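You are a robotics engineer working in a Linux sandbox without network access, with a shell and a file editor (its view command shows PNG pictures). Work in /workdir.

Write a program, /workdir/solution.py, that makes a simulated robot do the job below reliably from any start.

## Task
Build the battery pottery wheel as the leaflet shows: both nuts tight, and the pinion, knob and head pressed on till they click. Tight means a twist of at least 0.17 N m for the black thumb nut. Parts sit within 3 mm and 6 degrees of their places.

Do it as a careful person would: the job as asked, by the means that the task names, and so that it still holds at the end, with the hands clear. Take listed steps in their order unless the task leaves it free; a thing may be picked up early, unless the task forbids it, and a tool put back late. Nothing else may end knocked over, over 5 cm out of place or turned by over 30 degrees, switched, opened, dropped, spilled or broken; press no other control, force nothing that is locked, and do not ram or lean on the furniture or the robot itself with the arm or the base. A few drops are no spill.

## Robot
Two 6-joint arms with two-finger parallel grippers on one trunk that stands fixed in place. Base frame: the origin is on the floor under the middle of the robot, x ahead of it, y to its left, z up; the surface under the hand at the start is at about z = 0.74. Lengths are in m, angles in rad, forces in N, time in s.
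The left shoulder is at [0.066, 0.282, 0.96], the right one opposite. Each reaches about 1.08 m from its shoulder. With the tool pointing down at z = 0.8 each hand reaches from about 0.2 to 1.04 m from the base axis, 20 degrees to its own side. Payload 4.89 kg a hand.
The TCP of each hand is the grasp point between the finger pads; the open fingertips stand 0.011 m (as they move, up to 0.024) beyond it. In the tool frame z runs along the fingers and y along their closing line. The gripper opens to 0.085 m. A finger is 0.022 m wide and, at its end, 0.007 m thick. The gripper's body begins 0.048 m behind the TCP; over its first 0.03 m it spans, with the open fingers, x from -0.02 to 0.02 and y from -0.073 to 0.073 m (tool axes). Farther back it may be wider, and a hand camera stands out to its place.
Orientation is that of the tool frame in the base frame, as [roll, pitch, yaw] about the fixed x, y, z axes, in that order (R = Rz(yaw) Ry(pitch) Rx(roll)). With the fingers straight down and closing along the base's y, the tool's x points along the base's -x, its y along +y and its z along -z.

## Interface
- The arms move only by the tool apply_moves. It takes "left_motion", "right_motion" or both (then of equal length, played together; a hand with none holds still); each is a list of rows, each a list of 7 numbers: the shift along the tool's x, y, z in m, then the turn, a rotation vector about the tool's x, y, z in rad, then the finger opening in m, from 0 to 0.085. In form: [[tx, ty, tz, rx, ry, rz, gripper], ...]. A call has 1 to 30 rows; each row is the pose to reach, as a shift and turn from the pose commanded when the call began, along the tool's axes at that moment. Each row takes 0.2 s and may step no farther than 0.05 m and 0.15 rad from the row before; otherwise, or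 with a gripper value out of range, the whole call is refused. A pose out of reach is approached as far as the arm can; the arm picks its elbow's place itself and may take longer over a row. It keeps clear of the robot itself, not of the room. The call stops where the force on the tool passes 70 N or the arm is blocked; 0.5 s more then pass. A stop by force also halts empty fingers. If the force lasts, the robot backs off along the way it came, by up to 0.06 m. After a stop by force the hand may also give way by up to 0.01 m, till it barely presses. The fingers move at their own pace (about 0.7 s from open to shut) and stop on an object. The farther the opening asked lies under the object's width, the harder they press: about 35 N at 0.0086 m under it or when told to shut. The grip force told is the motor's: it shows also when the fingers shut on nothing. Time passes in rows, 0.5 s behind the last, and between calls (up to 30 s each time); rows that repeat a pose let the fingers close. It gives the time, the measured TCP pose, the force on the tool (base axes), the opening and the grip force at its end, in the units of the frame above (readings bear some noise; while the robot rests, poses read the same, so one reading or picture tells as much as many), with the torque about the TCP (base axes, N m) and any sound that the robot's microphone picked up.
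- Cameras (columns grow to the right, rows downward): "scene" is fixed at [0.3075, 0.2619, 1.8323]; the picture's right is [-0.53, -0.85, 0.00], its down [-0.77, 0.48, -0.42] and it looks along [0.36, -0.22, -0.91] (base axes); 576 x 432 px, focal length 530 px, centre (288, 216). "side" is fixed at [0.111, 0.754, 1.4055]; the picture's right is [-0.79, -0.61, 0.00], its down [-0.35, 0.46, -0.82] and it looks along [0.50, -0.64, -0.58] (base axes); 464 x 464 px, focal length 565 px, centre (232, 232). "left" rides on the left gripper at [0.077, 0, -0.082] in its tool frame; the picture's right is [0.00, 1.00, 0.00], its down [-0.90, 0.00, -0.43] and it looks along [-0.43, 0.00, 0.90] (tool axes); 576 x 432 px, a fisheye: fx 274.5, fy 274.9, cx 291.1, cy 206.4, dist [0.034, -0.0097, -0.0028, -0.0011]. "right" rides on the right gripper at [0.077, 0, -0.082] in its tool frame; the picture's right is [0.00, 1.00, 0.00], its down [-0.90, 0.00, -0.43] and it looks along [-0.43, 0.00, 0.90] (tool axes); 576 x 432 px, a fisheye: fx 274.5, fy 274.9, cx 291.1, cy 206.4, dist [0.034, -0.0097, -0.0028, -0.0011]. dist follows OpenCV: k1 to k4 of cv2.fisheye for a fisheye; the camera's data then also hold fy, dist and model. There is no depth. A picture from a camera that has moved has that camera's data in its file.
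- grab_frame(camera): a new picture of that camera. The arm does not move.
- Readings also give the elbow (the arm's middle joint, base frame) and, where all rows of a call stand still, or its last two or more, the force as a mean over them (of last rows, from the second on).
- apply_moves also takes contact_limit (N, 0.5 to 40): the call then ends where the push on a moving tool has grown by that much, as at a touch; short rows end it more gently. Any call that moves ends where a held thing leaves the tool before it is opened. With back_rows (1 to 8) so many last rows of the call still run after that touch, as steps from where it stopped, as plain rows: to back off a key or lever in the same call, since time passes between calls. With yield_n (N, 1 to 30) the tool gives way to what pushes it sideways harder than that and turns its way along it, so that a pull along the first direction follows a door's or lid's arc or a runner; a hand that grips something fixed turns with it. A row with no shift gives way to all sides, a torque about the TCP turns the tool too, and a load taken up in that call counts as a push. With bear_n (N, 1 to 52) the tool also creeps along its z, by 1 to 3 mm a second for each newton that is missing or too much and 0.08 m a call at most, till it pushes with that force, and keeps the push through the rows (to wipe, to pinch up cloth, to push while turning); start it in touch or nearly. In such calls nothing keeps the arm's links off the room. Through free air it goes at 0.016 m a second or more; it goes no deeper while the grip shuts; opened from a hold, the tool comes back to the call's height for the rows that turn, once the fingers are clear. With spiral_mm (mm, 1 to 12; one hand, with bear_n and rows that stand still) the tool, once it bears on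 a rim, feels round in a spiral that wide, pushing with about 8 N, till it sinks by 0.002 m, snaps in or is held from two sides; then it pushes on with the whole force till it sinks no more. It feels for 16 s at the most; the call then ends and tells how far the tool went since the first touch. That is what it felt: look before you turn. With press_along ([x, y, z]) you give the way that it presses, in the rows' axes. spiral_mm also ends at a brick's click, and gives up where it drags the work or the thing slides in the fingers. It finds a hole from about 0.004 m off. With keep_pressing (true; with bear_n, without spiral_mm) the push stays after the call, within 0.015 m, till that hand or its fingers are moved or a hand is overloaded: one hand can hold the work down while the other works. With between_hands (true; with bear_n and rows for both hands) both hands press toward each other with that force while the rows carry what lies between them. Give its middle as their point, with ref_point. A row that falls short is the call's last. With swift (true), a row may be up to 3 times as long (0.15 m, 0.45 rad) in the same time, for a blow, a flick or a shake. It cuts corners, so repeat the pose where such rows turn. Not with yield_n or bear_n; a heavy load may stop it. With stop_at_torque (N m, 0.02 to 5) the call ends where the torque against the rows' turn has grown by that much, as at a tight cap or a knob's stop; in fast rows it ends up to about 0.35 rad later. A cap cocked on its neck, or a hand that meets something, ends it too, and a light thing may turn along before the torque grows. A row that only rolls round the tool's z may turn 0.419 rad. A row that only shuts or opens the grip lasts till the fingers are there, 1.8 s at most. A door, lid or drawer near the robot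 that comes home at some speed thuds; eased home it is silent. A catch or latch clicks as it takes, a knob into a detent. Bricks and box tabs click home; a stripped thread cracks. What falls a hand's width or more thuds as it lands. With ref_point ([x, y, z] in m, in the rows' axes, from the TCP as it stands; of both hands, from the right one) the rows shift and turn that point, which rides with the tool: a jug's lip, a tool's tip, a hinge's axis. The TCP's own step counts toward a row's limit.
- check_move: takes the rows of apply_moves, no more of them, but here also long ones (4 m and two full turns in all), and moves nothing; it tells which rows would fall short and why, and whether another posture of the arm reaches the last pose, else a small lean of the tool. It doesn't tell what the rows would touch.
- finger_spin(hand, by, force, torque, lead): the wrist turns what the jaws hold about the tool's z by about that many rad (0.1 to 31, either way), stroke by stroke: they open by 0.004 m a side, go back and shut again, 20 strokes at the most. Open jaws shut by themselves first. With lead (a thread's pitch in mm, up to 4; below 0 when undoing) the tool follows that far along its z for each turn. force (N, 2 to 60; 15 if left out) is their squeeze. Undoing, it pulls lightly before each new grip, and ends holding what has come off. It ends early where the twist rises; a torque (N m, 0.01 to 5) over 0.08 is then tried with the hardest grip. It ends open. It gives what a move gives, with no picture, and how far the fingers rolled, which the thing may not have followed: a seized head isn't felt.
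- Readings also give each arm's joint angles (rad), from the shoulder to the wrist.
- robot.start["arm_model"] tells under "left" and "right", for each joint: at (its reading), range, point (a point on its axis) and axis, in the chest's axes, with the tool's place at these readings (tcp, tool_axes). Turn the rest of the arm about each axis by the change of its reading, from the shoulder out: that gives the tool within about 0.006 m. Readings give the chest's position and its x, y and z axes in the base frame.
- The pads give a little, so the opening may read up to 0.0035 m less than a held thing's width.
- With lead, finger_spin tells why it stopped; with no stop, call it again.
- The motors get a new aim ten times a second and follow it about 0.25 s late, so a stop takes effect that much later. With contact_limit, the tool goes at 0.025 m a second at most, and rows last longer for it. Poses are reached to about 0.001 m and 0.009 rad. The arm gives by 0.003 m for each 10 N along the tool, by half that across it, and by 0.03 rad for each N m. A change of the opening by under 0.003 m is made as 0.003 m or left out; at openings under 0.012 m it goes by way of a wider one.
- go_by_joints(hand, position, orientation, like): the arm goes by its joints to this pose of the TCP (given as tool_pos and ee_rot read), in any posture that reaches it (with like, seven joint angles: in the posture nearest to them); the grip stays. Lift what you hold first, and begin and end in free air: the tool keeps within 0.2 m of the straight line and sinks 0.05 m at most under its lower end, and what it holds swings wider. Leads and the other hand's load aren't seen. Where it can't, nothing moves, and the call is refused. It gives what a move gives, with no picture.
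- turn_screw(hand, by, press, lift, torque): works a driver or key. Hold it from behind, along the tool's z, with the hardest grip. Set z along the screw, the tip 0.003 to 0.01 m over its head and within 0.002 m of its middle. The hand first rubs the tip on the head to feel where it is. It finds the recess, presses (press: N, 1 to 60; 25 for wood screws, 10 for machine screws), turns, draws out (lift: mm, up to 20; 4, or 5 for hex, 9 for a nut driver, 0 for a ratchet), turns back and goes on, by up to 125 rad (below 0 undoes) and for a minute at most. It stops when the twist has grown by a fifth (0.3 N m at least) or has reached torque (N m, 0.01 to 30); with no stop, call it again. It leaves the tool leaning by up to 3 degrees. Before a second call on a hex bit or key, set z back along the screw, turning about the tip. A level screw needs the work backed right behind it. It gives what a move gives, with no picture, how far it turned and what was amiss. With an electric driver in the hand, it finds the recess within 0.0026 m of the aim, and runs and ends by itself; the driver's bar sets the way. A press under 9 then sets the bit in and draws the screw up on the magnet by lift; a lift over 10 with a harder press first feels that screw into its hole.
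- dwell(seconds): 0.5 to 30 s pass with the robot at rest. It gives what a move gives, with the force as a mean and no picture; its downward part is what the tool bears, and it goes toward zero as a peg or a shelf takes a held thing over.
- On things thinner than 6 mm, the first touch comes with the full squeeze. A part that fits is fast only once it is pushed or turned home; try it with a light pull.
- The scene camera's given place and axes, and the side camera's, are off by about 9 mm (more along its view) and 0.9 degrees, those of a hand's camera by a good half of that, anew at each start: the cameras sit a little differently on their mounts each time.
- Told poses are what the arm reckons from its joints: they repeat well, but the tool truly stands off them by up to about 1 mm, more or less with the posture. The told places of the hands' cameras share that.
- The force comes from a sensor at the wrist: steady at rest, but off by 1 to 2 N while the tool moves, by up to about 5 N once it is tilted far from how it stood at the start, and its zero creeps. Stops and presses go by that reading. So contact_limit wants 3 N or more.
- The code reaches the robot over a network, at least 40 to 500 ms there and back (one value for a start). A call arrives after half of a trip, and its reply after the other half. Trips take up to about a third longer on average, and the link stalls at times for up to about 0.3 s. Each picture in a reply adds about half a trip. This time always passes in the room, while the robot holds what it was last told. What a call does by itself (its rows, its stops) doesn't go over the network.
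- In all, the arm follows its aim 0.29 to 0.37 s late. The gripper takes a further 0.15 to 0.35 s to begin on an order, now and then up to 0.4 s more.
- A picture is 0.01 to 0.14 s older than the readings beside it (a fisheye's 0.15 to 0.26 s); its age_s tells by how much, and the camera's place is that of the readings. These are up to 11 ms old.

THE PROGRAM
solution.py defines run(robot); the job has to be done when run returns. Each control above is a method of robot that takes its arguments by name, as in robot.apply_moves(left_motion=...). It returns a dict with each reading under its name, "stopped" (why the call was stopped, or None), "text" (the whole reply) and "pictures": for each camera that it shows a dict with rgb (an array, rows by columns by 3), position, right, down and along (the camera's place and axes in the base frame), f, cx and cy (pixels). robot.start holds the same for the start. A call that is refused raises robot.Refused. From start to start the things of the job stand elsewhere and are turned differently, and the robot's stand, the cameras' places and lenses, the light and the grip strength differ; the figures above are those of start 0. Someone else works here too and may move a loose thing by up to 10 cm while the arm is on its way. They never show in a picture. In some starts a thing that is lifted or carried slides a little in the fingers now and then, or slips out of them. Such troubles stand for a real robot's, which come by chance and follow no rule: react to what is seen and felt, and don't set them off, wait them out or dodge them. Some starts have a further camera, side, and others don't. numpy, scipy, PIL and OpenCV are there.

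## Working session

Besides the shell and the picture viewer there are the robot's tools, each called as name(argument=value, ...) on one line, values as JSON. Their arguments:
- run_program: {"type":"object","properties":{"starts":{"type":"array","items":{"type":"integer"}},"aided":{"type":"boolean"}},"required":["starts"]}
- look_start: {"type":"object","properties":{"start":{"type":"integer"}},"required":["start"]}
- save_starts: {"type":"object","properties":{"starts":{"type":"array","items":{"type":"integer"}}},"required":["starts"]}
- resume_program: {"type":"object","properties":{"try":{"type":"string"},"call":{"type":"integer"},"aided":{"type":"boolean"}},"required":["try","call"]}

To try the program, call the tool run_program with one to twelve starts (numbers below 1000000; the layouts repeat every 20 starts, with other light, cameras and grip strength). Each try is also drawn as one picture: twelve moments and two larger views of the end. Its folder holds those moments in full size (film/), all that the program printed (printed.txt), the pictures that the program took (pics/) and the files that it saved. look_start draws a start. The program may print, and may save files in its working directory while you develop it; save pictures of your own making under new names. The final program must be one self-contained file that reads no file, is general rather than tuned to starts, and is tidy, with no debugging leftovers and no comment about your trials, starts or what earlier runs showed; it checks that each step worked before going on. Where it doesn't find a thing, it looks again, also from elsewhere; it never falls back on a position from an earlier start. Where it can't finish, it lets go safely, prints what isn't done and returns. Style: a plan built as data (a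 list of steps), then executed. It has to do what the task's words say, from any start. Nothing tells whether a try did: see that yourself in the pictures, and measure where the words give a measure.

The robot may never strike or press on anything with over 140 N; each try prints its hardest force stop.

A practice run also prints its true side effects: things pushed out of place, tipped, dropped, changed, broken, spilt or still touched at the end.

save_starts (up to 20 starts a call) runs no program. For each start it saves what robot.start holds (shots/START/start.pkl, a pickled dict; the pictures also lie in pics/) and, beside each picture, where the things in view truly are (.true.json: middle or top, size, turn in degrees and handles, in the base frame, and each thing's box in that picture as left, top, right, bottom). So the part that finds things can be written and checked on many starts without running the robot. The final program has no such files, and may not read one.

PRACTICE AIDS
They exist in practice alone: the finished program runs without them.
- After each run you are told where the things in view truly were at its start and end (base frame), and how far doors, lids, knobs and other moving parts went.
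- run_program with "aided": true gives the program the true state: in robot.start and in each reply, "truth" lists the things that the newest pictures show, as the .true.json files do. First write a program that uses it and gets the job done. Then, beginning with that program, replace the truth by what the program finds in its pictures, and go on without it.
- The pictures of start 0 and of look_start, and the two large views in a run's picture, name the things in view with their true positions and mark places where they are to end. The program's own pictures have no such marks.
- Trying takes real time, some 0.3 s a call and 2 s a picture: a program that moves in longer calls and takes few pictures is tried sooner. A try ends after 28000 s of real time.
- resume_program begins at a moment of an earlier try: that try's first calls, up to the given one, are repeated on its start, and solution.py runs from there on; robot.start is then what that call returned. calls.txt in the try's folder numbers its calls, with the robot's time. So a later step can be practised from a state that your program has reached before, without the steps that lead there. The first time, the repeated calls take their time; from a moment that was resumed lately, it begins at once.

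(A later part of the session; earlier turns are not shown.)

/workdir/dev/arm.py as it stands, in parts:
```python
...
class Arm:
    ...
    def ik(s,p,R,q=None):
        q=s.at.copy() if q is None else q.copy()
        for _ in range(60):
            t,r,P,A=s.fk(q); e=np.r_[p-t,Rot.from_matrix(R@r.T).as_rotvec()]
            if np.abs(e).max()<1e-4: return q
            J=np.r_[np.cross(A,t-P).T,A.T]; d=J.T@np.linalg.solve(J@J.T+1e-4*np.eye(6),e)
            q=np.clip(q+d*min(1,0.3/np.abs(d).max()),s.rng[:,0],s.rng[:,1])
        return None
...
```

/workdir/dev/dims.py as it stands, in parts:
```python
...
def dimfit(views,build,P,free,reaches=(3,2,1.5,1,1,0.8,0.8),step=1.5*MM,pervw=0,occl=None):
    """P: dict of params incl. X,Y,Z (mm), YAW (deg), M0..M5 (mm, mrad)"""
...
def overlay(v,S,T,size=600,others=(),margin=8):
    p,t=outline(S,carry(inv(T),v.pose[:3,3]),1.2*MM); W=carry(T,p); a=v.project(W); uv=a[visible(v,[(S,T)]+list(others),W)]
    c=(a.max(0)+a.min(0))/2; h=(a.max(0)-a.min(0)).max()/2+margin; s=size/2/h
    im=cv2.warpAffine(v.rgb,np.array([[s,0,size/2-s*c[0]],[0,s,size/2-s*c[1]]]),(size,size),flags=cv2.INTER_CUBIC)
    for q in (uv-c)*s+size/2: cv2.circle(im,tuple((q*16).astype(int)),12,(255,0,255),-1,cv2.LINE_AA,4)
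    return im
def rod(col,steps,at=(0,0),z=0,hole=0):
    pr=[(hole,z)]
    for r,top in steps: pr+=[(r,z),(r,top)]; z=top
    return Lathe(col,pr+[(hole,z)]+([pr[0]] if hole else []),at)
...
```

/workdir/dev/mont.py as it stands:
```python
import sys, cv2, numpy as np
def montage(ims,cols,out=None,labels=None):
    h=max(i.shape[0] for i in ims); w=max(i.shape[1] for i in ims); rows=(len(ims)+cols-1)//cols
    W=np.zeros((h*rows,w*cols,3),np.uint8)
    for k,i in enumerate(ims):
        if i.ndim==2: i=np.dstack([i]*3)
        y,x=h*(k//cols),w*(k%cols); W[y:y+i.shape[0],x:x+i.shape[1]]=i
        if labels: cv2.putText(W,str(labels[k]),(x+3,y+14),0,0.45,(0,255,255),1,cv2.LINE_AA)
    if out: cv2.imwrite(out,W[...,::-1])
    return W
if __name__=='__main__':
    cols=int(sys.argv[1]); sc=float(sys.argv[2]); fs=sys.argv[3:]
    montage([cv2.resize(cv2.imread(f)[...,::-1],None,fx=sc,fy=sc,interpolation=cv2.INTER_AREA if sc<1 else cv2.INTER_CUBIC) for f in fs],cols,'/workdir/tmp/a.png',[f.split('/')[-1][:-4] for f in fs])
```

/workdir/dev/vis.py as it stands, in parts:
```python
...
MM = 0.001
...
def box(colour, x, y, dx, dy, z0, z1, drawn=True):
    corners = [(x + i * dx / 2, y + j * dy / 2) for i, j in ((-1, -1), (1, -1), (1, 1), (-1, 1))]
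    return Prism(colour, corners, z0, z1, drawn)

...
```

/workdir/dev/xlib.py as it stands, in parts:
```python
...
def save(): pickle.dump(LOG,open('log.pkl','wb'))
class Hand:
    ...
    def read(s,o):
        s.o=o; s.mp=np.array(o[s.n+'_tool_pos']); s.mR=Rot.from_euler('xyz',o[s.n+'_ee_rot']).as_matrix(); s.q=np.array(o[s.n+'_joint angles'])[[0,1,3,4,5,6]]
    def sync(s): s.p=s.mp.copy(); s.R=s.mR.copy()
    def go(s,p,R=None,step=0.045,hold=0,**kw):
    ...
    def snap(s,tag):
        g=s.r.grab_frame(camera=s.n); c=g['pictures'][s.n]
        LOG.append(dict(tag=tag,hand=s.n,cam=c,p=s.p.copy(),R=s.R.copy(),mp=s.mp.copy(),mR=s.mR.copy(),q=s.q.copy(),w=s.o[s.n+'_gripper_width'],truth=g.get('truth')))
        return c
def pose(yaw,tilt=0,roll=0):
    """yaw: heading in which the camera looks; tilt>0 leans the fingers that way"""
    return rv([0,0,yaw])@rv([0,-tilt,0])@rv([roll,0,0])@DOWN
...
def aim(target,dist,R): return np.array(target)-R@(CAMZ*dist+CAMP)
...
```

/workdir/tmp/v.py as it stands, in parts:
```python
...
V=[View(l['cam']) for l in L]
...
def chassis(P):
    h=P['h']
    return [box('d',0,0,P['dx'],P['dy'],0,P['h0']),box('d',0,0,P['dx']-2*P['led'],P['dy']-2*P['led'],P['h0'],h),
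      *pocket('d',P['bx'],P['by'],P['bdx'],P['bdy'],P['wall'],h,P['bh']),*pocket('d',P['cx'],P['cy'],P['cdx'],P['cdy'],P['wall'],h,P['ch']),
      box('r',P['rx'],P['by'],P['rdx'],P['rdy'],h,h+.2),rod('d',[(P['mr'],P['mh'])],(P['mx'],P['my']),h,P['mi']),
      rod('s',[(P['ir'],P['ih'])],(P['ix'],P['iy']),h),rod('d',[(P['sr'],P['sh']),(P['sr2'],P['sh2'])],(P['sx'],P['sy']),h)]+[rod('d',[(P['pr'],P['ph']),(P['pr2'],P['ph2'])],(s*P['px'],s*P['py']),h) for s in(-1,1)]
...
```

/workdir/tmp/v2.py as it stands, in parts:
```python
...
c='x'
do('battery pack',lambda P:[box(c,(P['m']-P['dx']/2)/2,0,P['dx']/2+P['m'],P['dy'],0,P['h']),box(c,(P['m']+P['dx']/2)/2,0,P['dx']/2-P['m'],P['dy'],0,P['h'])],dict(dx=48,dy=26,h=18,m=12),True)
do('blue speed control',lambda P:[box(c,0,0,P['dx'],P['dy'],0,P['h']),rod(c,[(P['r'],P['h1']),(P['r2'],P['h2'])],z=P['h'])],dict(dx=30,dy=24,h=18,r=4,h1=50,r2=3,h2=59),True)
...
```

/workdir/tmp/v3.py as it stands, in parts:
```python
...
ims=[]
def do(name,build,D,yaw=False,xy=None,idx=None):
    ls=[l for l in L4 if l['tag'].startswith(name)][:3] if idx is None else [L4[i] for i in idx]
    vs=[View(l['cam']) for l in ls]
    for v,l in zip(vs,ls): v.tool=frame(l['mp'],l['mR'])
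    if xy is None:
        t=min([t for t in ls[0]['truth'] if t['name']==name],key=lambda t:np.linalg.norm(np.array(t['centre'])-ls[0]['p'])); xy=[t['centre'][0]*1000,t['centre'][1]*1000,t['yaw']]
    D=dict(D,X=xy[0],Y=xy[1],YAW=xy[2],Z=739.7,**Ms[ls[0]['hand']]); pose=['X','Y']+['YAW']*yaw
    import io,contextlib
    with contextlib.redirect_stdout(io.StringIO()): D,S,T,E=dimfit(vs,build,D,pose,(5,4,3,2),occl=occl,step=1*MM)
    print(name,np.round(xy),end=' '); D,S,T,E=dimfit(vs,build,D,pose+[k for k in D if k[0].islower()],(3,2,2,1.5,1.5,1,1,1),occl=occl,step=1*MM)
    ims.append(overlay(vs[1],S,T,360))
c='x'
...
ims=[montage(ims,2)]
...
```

View /workdir/tmp/a.png

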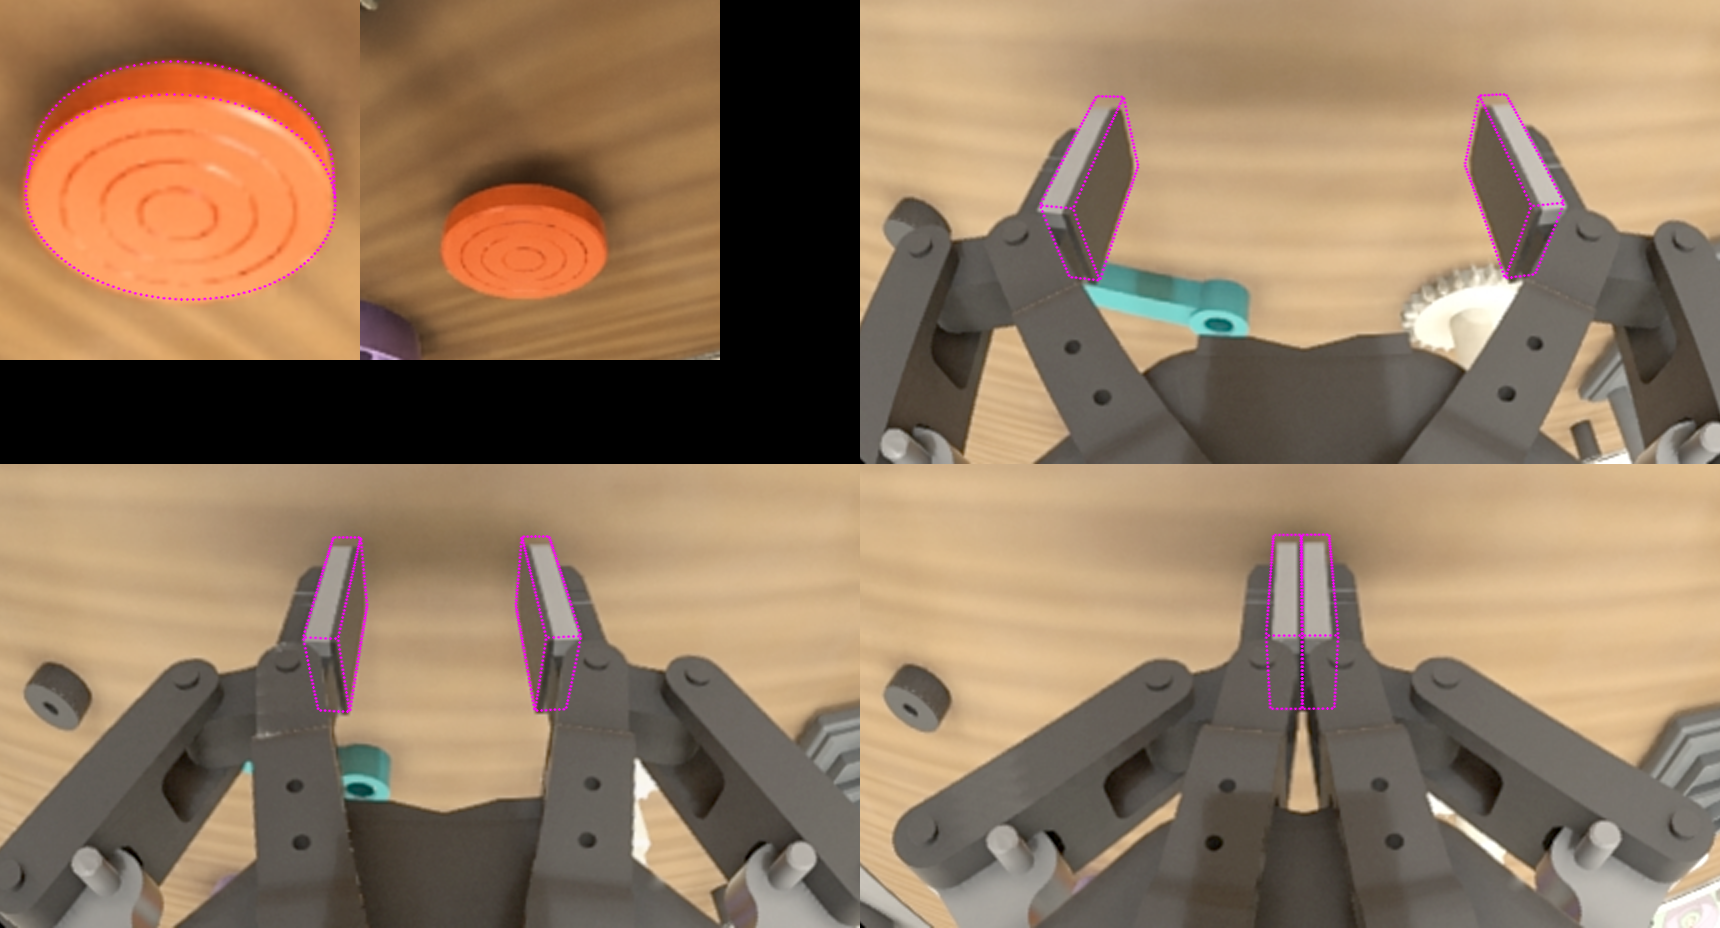

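```bash
cd /workdir
cat > solution.py <<'E'
import sys, time; sys.path.insert(0,'/workdir/dev')
from xlib import *
def both(L,R,pl,Rl,pr,Rr):
    st=[(H.R.T@(np.array(p)-H.p),Rot.from_matrix(H.R.T@Rm).as_rotvec()) for H,p,Rm in((L,pl,Rl),(R,pr,Rr))]
    n=int(max(max(np.ceil(np.linalg.norm(d)/0.048),np.ceil(np.linalg.norm(w)/0.145)) for d,w in st))
    rows=[[[float(v) for v in list(d*k/n)+list(w*k/n)+[0.085]] for k in range(1,n+1)] for d,w in st]
    o=L.r.apply_moves(left_motion=rows[0],right_motion=rows[1])
    for H,p,Rm in((L,pl,Rl),(R,pr,Rr)):
        H.read(o); H.p=np.array(p,float); H.R=Rm
        if o['stopped'] or np.linalg.norm(H.mp-H.p)>0.004: print('SHORT',o['text'][:300]); H.sync()
def run(robot):
    t0=time.time()
    L=Hand(robot,'left'); R=Hand(robot,'right'); d=np.radians
    ch=[t for t in robot.start['truth'] if t['name']=='wheel chassis'][0]
    for x,yl,yr in ((0.57,0.14,-0.38),(0.78,0.14,-0.38),(0.78,0.42,-0.10),(0.57,0.42,-0.10)):
        both(L,R,[x,yl,1.04],pose(0),[x,yr,1.04],pose(0)); L.snap('survey'); R.snap('survey')
    c=np.array(ch['centre']); c[2]=0.755
    for H,sg in ((R,-1),(L,1)):
        az=np.arctan2(c[1]-sg*0.42,c[0]-0.06)
        for yaw,t in ((-75,-10),(0,20),(75,0)):
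            Rm=pose(az+d(yaw),d(t)); p=aim(c,0.22,Rm); u=np.array([np.cos(az),np.sin(az),0])
            while np.hypot(p[0]-0.06,p[1]-sg*0.42)>0.87 or H.arm.ik(p+0.02*u,Rm,H.q) is None: p-=0.01*u
            H.go(p,Rm); H.snap('cal')
        if H is R: H.go([0.5,-0.4,1.0],pose(0))
    save(); print(t0,time.time())
E
```

```text
(no output)
```

run_program(starts=[0,1,2,3,4,5], aided=true)

```text
start 0: the program ran to its end; ended at 38 s after 25 calls; force stops 0; side effects: none; picture: runs/006_start0/film.png
truly, at the start (base frame, m): wheel chassis middle [0.569, 0.11, 0.776], turned 97.0 degrees; battery pack middle [0.738, 0.106, 0.749], turned 12.0 degrees; blue speed control middle [0.623, 0.287, 0.77], turned -102.0 degrees; motor middle [0.7, 0.2, 0.758], turned -8.0 degrees; black spacer sleeve middle [0.476, 0.27, 0.754], turned -172.0 degrees; brass thrust bearing middle [0.606, -0.035, 0.744], turned -60.0 degrees; yellow idler gear middle [0.532, -0.098, 0.748], turned -154.0 degrees; spindle gear middle [0.624, -0.174, 0.763], turned 170.0 degrees; green wheel cover middle [0.7, 0.445, 0.775], turned -10.0 degrees; purple slip pan middle [0.786, -0.339, 0.753], turned 98.0 degrees; teal guide post middle [0.704, 0.044, 0.771], turned -4.0 degrees; teal guide arm middle [0.542, -0.349, 0.747], turned 35.0 degrees; red pinion middle [0.648, -0.088, 0.748], turned -59.0 degrees; black thumb nut middle [0.456, -0.251, 0.746], turned 171.0 degrees; black thumb nut middle [0.582, -0.251, 0.746], turned -81.0 degrees; white speed knob middle [0.556, 0.301, 0.748], turned 132.0 degrees
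truly, at the end (base frame, m): wheel chassis middle [0.569, 0.11, 0.776], turned 97.0 degrees; battery pack middle [0.738, 0.106, 0.749], turned 12.0 degrees; blue speed control middle [0.623, 0.287, 0.77], turned -102.0 degrees; motor middle [0.7, 0.2, 0.758], turned -8.0 degrees; black spacer sleeve middle [0.476, 0.27, 0.754], turned -172.0 degrees; brass thrust bearing middle [0.606, -0.035, 0.744], turned -60.0 degrees; yellow idler gear middle [0.532, -0.098, 0.748], turned -154.0 degrees; spindle gear middle [0.624, -0.174, 0.763], turned 170.0 degrees; green wheel cover middle [0.7, 0.445, 0.775], turned -10.0 degrees; purple slip pan middle [0.786, -0.339, 0.753], turned 98.0 degrees; teal guide post middle [0.704, 0.044, 0.771], turned -4.0 degrees; teal guide arm middle [0.542, -0.349, 0.747], turned 35.0 degrees; red pinion middle [0.648, -0.088, 0.748], turned -59.0 degrees; black thumb nut middle [0.456, -0.251, 0.746], turned 171.0 degrees; black thumb nut middle [0.582, -0.251, 0.746], turned -81.0 degrees; white speed knob middle [0.556, 0.301, 0.748], turned 132.0 degrees
1798300661.218568 1798300706.2888079

start 1: the program ran to its end; ended at 41 s after 25 calls; force stops 0; side effects: none; picture: runs/006_start1/film.png
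truly, at the start (base frame, m): wheel chassis middle [0.74, 0.15, 0.776], turned -90.0 degrees; battery pack middle [0.614, 0.419, 0.749], turned -106.0 degrees; blue speed control middle [0.763, 0.336, 0.77], turned 162.0 degrees; motor middle [0.678, 0.345, 0.758], turned -60.0 degrees; black spacer sleeve middle [0.674, 0.007, 0.754], turned -136.0 degrees; brass thrust bearing middle [0.612, 0.161, 0.744], turned -2.0 degrees; yellow idler gear middle [0.655, -0.076, 0.748], turned -29.0 degrees; spindle gear middle [0.78, -0.313, 0.763], turned 21.0 degrees; green wheel cover middle [0.967, 0.499, 0.775], turned -176.0 degrees; purple slip pan middle [0.947, -0.186, 0.753], turned -9.0 degrees; teal guide post middle [0.572, 0.3, 0.771], turned 89.0 degrees; teal guide arm middle [0.852, -0.091, 0.747], turned -112.0 degrees; red pinion middle [0.899, 0.129, 0.748], turned 91.0 degrees; black thumb nut middle [0.728, -0.063, 0.746], turned -162.0 degrees; black thumb nut middle [0.627, 0.04, 0.746], turned -53.0 degrees; white speed knob middle [0.748, 0.282, 0.748], turned -84.0 degrees
truly, at the end (base frame, m): wheel chassis middle [0.74, 0.15, 0.776], turned -90.0 degrees; battery pack middle [0.614, 0.419, 0.749], turned -106.0 degrees; blue speed control middle [0.763, 0.336, 0.77], turned 162.0 degrees; motor middle [0.678, 0.345, 0.758], turned -60.0 degrees; black spacer sleeve middle [0.674, 0.007, 0.754], turned -136.0 degrees; brass thrust bearing middle [0.612, 0.161, 0.744], turned -2.0 degrees; yellow idler gear middle [0.655, -0.076, 0.748], turned -29.0 degrees; spindle gear middle [0.78, -0.313, 0.763], turned 21.0 degrees; green wheel cover middle [0.967, 0.499, 0.775], turned -176.0 degrees; purple slip pan middle [0.947, -0.186, 0.753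], turned -9.0 degrees; teal guide post middle [0.572, 0.3, 0.771], turned 89.0 degrees; teal guide arm middle [0.852, -0.091, 0.747], turned -112.0 degrees; red pinion middle [0.899, 0.129, 0.748], turned 91.0 degrees; black thumb nut middle [0.728, -0.063, 0.746], turned -162.0 degrees; black thumb nut middle [0.627, 0.04, 0.746], turned -53.0 degrees; white speed knob middle [0.748, 0.282, 0.748], turned -84.0 degrees
1798300688.795565 1798300731.0569754

start 2: the program ran to its end; ended at 31 s after 25 calls; force stops 0; side effects: none; picture: runs/006_start2/film.png
truly, at the start (base frame, m): wheel chassis middle [0.69, -0.05, 0.776], turned -90.0 degrees; battery pack middle [0.57, 0.302, 0.749], turned -169.0 degrees; blue speed control middle [0.524, 0.215, 0.77], turned -146.0 degrees; motor middle [0.813, 0.027, 0.758], turned -63.0 degrees; black spacer sleeve middle [0.752, -0.181, 0.754], turned 29.0 degrees; brass thrust bearing middle [0.553, -0.396, 0.744], turned -86.0 degrees; yellow idler gear middle [0.536, -0.135, 0.748], turned 121.0 degrees; spindle gear middle [0.828, -0.134, 0.763], turned -50.0 degrees; green wheel cover middle [0.759, 0.195, 0.775], turned -97.0 degrees; purple slip pan middle [0.884, -0.392, 0.753], turned 90.0 degrees; teal guide post middle [0.816, -0.196, 0.771], turned 94.0 degrees; teal guide arm middle [0.738, -0.371, 0.747], turned -107.0 degrees; red pinion middle [0.597, 0.17, 0.748], turned -107.0 degrees; black thumb nut middle [0.785, -0.267, 0.746], turned 83.0 degrees; black thumb nut middle [0.588, -0.35, 0.746], turned 79.0 degrees; white speed knob middle [0.725, 0.379, 0.748], turned -42.0 degrees
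truly, at the end (base frame, m): wheel chassis middle [0.69, -0.05, 0.776], turned -90.0 degrees; battery pack middle [0.57, 0.302, 0.749], turned -169.0 degrees; blue speed control middle [0.524, 0.215, 0.77], turned -146.0 degrees; motor middle [0.813, 0.027, 0.758], turned -63.0 degrees; black spacer sleeve middle [0.752, -0.181, 0.754], turned 29.0 degrees; brass thrust bearing middle [0.553, -0.396, 0.744], turned -86.0 degrees; yellow idler gear middle [0.536, -0.135, 0.748], turned 121.0 degrees; spindle gear middle [0.828, -0.134, 0.763], turned -50.0 degrees; green wheel cover middle [0.759, 0.195, 0.775], turned -97.0 degrees; purple slip pan middle [0.884, -0.392, 0.753], turned 90.0 degrees; teal guide post middle [0.816, -0.196, 0.771], turned 94.0 degrees; teal guide arm middle [0.738, -0.371, 0.747], turned -107.0 degrees; red pinion middle [0.597, 0.17, 0.748], turned -107.0 degrees; black thumb nut middle [0.785, -0.267, 0.746], turned 83.0 degrees; black thumb nut middle [0.588, -0.35, 0.746], turned 79.0 degrees; white speed knob middle [0.725, 0.379, 0.748], turned -42.0 degrees
1798300661.6220336 1798300701.5539207

start 3: the program ran to its end; ended at 44 s after 25 calls; force stops 0; side effects: none; picture: runs/006_start3/film.png
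truly, at the start (base frame, m): wheel chassis middle [0.725, 0.042, 0.776], turned -93.0 degrees; battery pack middle [0.678, 0.383, 0.749], turned -9.0 degrees; blue speed control middle [0.608, 0.236, 0.77], turned 95.0 degrees; motor middle [0.763, 0.197, 0.758], turned 106.0 degrees; black spacer sleeve middle [0.655, 0.193, 0.754], turned -89.0 degrees; brass thrust bearing middle [0.874, 0.099, 0.744], turned 80.0 degrees; yellow idler gear middle [0.535, -0.045, 0.748], turned 92.0 degrees; spindle gear middle [0.688, -0.255, 0.763], turned -123.0 degrees; green wheel cover middle [0.855, 0.409, 0.775], turned 43.0 degrees; purple slip pan middle [0.802, -0.271, 0.753], turned 86.0 degrees; teal guide post middle [0.562, -0.346, 0.771], turned 97.0 degrees; teal guide arm middle [0.56, -0.131, 0.747], turned -8.0 degrees; red pinion middle [0.552, 0.311, 0.748], turned -135.0 degrees; black thumb nut middle [0.623, -0.246, 0.746], turned -5.0 degrees; black thumb nut middle [0.618, -0.071, 0.746], turned 149.0 degrees; white speed knob middle [0.522, 0.072, 0.748], turned 152.0 degrees
truly, at the end (base frame, m): wheel chassis middle [0.725, 0.042, 0.776], turned -93.0 degrees; battery pack middle [0.678, 0.383, 0.749], turned -9.0 degrees; blue speed control middle [0.608, 0.236, 0.77], turned 95.0 degrees; motor middle [0.763, 0.197, 0.758], turned 106.0 degrees; black spacer sleeve middle [0.655, 0.193, 0.754], turned -89.0 degrees; brass thrust bearing middle [0.874, 0.099, 0.744], turned 80.0 degrees; yellow idler gear middle [0.535, -0.045, 0.748], turned 92.0 degrees; spindle gear middle [0.688, -0.255, 0.763], turned -123.0 degrees; green wheel cover middle [0.855, 0.409, 0.775], turned 43.0 degrees; purple slip pan middle [0.802, -0.271, 0.753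], turned 86.0 degrees; teal guide post middle [0.562, -0.346, 0.771], turned 97.0 degrees; teal guide arm middle [0.56, -0.131, 0.747], turned -8.0 degrees; red pinion middle [0.552, 0.311, 0.748], turned -135.0 degrees; black thumb nut middle [0.623, -0.246, 0.746], turned -5.0 degrees; black thumb nut middle [0.618, -0.071, 0.746], turned 149.0 degrees; white speed knob middle [0.522, 0.072, 0.748], turned 152.0 degrees
1798300659.880149 1798300706.9006803

start 4: the program ran to its end; ended at 33 s after 25 calls; force stops 0; side effects: none; picture: runs/006_start4/film.png
truly, at the start (base frame, m): wheel chassis middle [0.787, 0.136, 0.776], turned 91.0 degrees; battery pack middle [0.81, 0.306, 0.749], turned 13.0 degrees; blue speed control middle [0.616, 0.338, 0.77], turned 67.0 degrees; motor middle [0.533, 0.4, 0.758], turned -111.0 degrees; black spacer sleeve middle [0.758, 0.354, 0.754], turned -140.0 degrees; brass thrust bearing middle [0.639, -0.004, 0.744], turned 109.0 degrees; yellow idler gear middle [0.552, -0.07, 0.748], turned 101.0 degrees; spindle gear middle [0.6, 0.108, 0.763], turned 20.0 degrees; green wheel cover middle [0.821, 0.521, 0.775], turned 26.0 degrees; purple slip pan middle [0.801, -0.177, 0.753], turned -10.0 degrees; teal guide post middle [0.621, -0.306, 0.771], turned 45.0 degrees; teal guide arm middle [0.873, -0.03, 0.747], turned -104.0 degrees; red pinion middle [0.673, 0.407, 0.748], turned -73.0 degrees; black thumb nut middle [0.551, 0.18, 0.746], turned 62.0 degrees; black thumb nut middle [0.613, -0.204, 0.746], turned 152.0 degrees; white speed knob middle [0.646, 0.197, 0.748], turned -177.0 degrees
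truly, at the end (base frame, m): wheel chassis middle [0.787, 0.136, 0.776], turned 91.0 degrees; battery pack middle [0.81, 0.306, 0.749], turned 13.0 degrees; blue speed control middle [0.616, 0.338, 0.77], turned 67.0 degrees; motor middle [0.533, 0.4, 0.758], turned -111.0 degrees; black spacer sleeve middle [0.758, 0.354, 0.754], turned -140.0 degrees; brass thrust bearing middle [0.639, -0.004, 0.744], turned 109.0 degrees; yellow idler gear middle [0.552, -0.07, 0.748], turned 101.0 degrees; spindle gear middle [0.6, 0.108, 0.763], turned 20.0 degrees; green wheel cover middle [0.821, 0.521, 0.775], turned 26.0 degrees; purple slip pan middle [0.801, -0.177, 0.753], turned -10.0 degrees; teal guide post middle [0.621, -0.306, 0.771], turned 45.0 degrees; teal guide arm middle [0.873, -0.03, 0.747], turned -104.0 degrees; red pinion middle [0.673, 0.407, 0.748], turned -73.0 degrees; black thumb nut middle [0.551, 0.18, 0.746], turned 62.0 degrees; black thumb nut middle [0.613, -0.204, 0.746], turned 152.0 degrees; white speed knob middle [0.646, 0.197, 0.748], turned -177.0 degrees
1798300690.4606225 1798300727.9559894

start 5: the program ran to its end; ended at 40 s after 25 calls; force stops 0; side effects: none; picture: runs/006_start5/film.png
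truly, at the start (base frame, m): wheel chassis middle [0.795, -0.035, 0.776], turned -2.0 degrees; battery pack middle [0.67, 0.098, 0.749], turned 34.0 degrees; blue speed control middle [0.807, 0.117, 0.77], turned 120.0 degrees; motor middle [0.759, 0.209, 0.758], turned -75.0 degrees; black spacer sleeve middle [0.618, -0.365, 0.754], turned 33.0 degrees; brass thrust bearing middle [0.684, -0.159, 0.744], turned 41.0 degrees; yellow idler gear middle [0.874, 0.146, 0.748], turned -146.0 degrees; spindle gear middle [0.692, -0.397, 0.763], turned -142.0 degrees; green wheel cover middle [0.779, 0.349, 0.775], turned -164.0 degrees; purple slip pan middle [0.934, -0.326, 0.753], turned -131.0 degrees; teal guide post middle [0.593, -0.132, 0.771], turned -32.0 degrees; teal guide arm middle [0.656, -0.287, 0.747], turned -113.0 degrees; red pinion middle [0.758, 0.106, 0.748], turned -70.0 degrees; black thumb nut middle [0.613, -0.015, 0.746], turned -80.0 degrees; black thumb nut middle [0.758, -0.307, 0.746], turned 95.0 degrees; white speed knob middle [0.587, 0.085, 0.748], turned -118.0 degrees
truly, at the end (base frame, m): wheel chassis middle [0.795, -0.035, 0.776], turned -2.0 degrees; battery pack middle [0.67, 0.098, 0.749], turned 34.0 degrees; blue speed control middle [0.807, 0.117, 0.77], turned 120.0 degrees; motor middle [0.759, 0.209, 0.758], turned -75.0 degrees; black spacer sleeve middle [0.618, -0.365, 0.754], turned 33.0 degrees; brass thrust bearing middle [0.684, -0.159, 0.744], turned 41.0 degrees; yellow idler gear middle [0.874, 0.146, 0.748], turned -146.0 degrees; spindle gear middle [0.692, -0.397, 0.763], turned -142.0 degrees; green wheel cover middle [0.779, 0.349, 0.775], turned -164.0 degrees; purple slip pan middle [0.934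, -0.326, 0.753], turned -131.0 degrees; teal guide post middle [0.593, -0.132, 0.771], turned -32.0 degrees; teal guide arm middle [0.656, -0.287, 0.747], turned -113.0 degrees; red pinion middle [0.758, 0.106, 0.748], turned -70.0 degrees; black thumb nut middle [0.613, -0.015, 0.746], turned -80.0 degrees; black thumb nut middle [0.758, -0.307, 0.746], turned 95.0 degrees; white speed knob middle [0.587, 0.085, 0.748], turned -118.0 degrees
1798300660.6382105 1798300704.5054805
```

```bash
cd /workdir
cat >> dev/dims.py <<'E'
class Gear(Lathe):
    def __init__(s,colour,teeth,root,tip,z,wr,wt):
        super().__init__(colour,[(0,0),((root+tip)/2,0),((root+tip)/2,z),(0,z)])
        pts=[complex(r,w)*np.exp(2j*np.pi*k/teeth) for k in range(teeth+1) for r,w in((root,-wr),(tip,-wt),(tip,wt),(root,wr))][:-3]
        s.rim=np.c_[np.real(pts),np.imag(pts),np.full(len(pts),z)]*MM
    def curves(s,eye,step):
        yield s.rim
E
python3 - <<'E'
s=open('tmp/v2.py').read()
a=s.index("do('battery pack'"); 
s=s[:a].replace("(5,4,3,2),occl","(2,2,2,1),occl").replace("overlay(vs[1],S,T,360)","overlay(vs[0],S,T,450)")+'''
def g(n,P): return Gear(c,n,P['root'],P['tip'],P['zt'],P['wr'],P['wt'])
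do('yellow idler gear',lambda P:[g(16,P),rod(c,[(8,16.5)],z=8,hole=3.4)],dict(root=13.7,tip=18,zt=7.5,wr=1.5,wt=.6),True,xy=[575.5,110.9,-11])
do('red pinion',lambda P:[g(10,P),rod(c,[(7.2,16)],z=8)],dict(root=7.7,tip=12,zt=7.5,wr=1.5,wt=.6),True,xy=[592.15,278,107])
do('spindle gear',lambda P:[g(24,P),rod(c,[(8,38),(4.9,46.5)],z=8)],dict(root=21.7,tip=26,zt=7.5,wr=1.5,wt=.6),True,xy=[755.6,-95.4,39],idx=[25,26])
def chassis2(P):
    h=P['h']
    return [box('d',0,0,P['dx'],P['dy'],0,P['h0']),box('d',0,0,P['dx']-2*P['led'],P['dy']-2*P['led'],P['h0'],P['h1']),box('d',0,0,P['dx']-2*P['led2'],P['dy']-2*P['led2'],P['h1'],h)]+chassis(P)[2:]
Q.update(h1=12.3,led=2.7,led2=5.2,h0=9.8)
Q,S,T,E=dimfit(V[:12],chassis2,Q,[k for k in Q if k not in('Z','dx','dy','px','py') and k[0]!='M'],(1,1,.8,.8,.8),occl=occl,step=2*MM,pervw=0.2)
for i,(x,y) in ((1,(110,60)),(9,(230,0)),(10,(200,20))):
    ims.append(cv2.resize((255*(V[i].rgb[y:y+110,x:x+110]/160.).clip(0,1)).astype(np.uint8),(450,450),interpolation=cv2.INTER_CUBIC))
montage(ims,3,'/workdir/tmp/a.png')
'''
open('tmp/v3.py','w').write(s)
E
python3 tmp/v3.py
```

```text
rms,w [0.52 0.3 ] X=747.67 Y=116.85 YAW=-92.18 M0=-0.38 M1=-0.76 M2=-13.96 M3=-3.57 M4=6.50 M5=3.56
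yellow idler gear [576. 111. -11.] rms,w [0.37 0.59] X=575.48 Y=110.84 YAW=-11.02 root=13.37 tip=18.11 zt=6.78 wr=1.91 wt=1.09
red pinion [592. 278. 107.] rms,w [0.4  0.49] X=592.05 Y=278.04 YAW=108.22 root=6.77 tip=11.67 zt=6.66 wr=1.70 wt=1.14
spindle gear [756. -95.  39.] rms,w [0.43 0.5 ] X=755.10 Y=-95.07 YAW=39.22 root=21.11 tip=25.58 zt=6.87 wr=1.91 wt=1.10
rms,w [0.39 0.4 ] X=745.97 Y=118.09 YAW=-92.24 h0=9.57 h=15.78 led=3.11 bx=10.05 by=-36.24 bdx=51.20 bdy=29.29 wall=2.08 bh=23.11 cx=62.13 cy=-29.83 cdx=33.04 cdy=25.81 ch=21.86 rx=28.12 rdx=12.46 rdy=25.21 mr=16.33 mi=13.39 mh=23.16 mx=27.54 my=24.03 ir=2.95 ih=56.45 ix=1.87 iy=17.19 sr=8.97 sh=34.30 sr2=3.86 sh2=64.47 sx=-35.06 sy=-0.03 pr=5.84 ph=61.95 pr2=2.99 ph2=71.57 h1=13.30 led2=5.58
```

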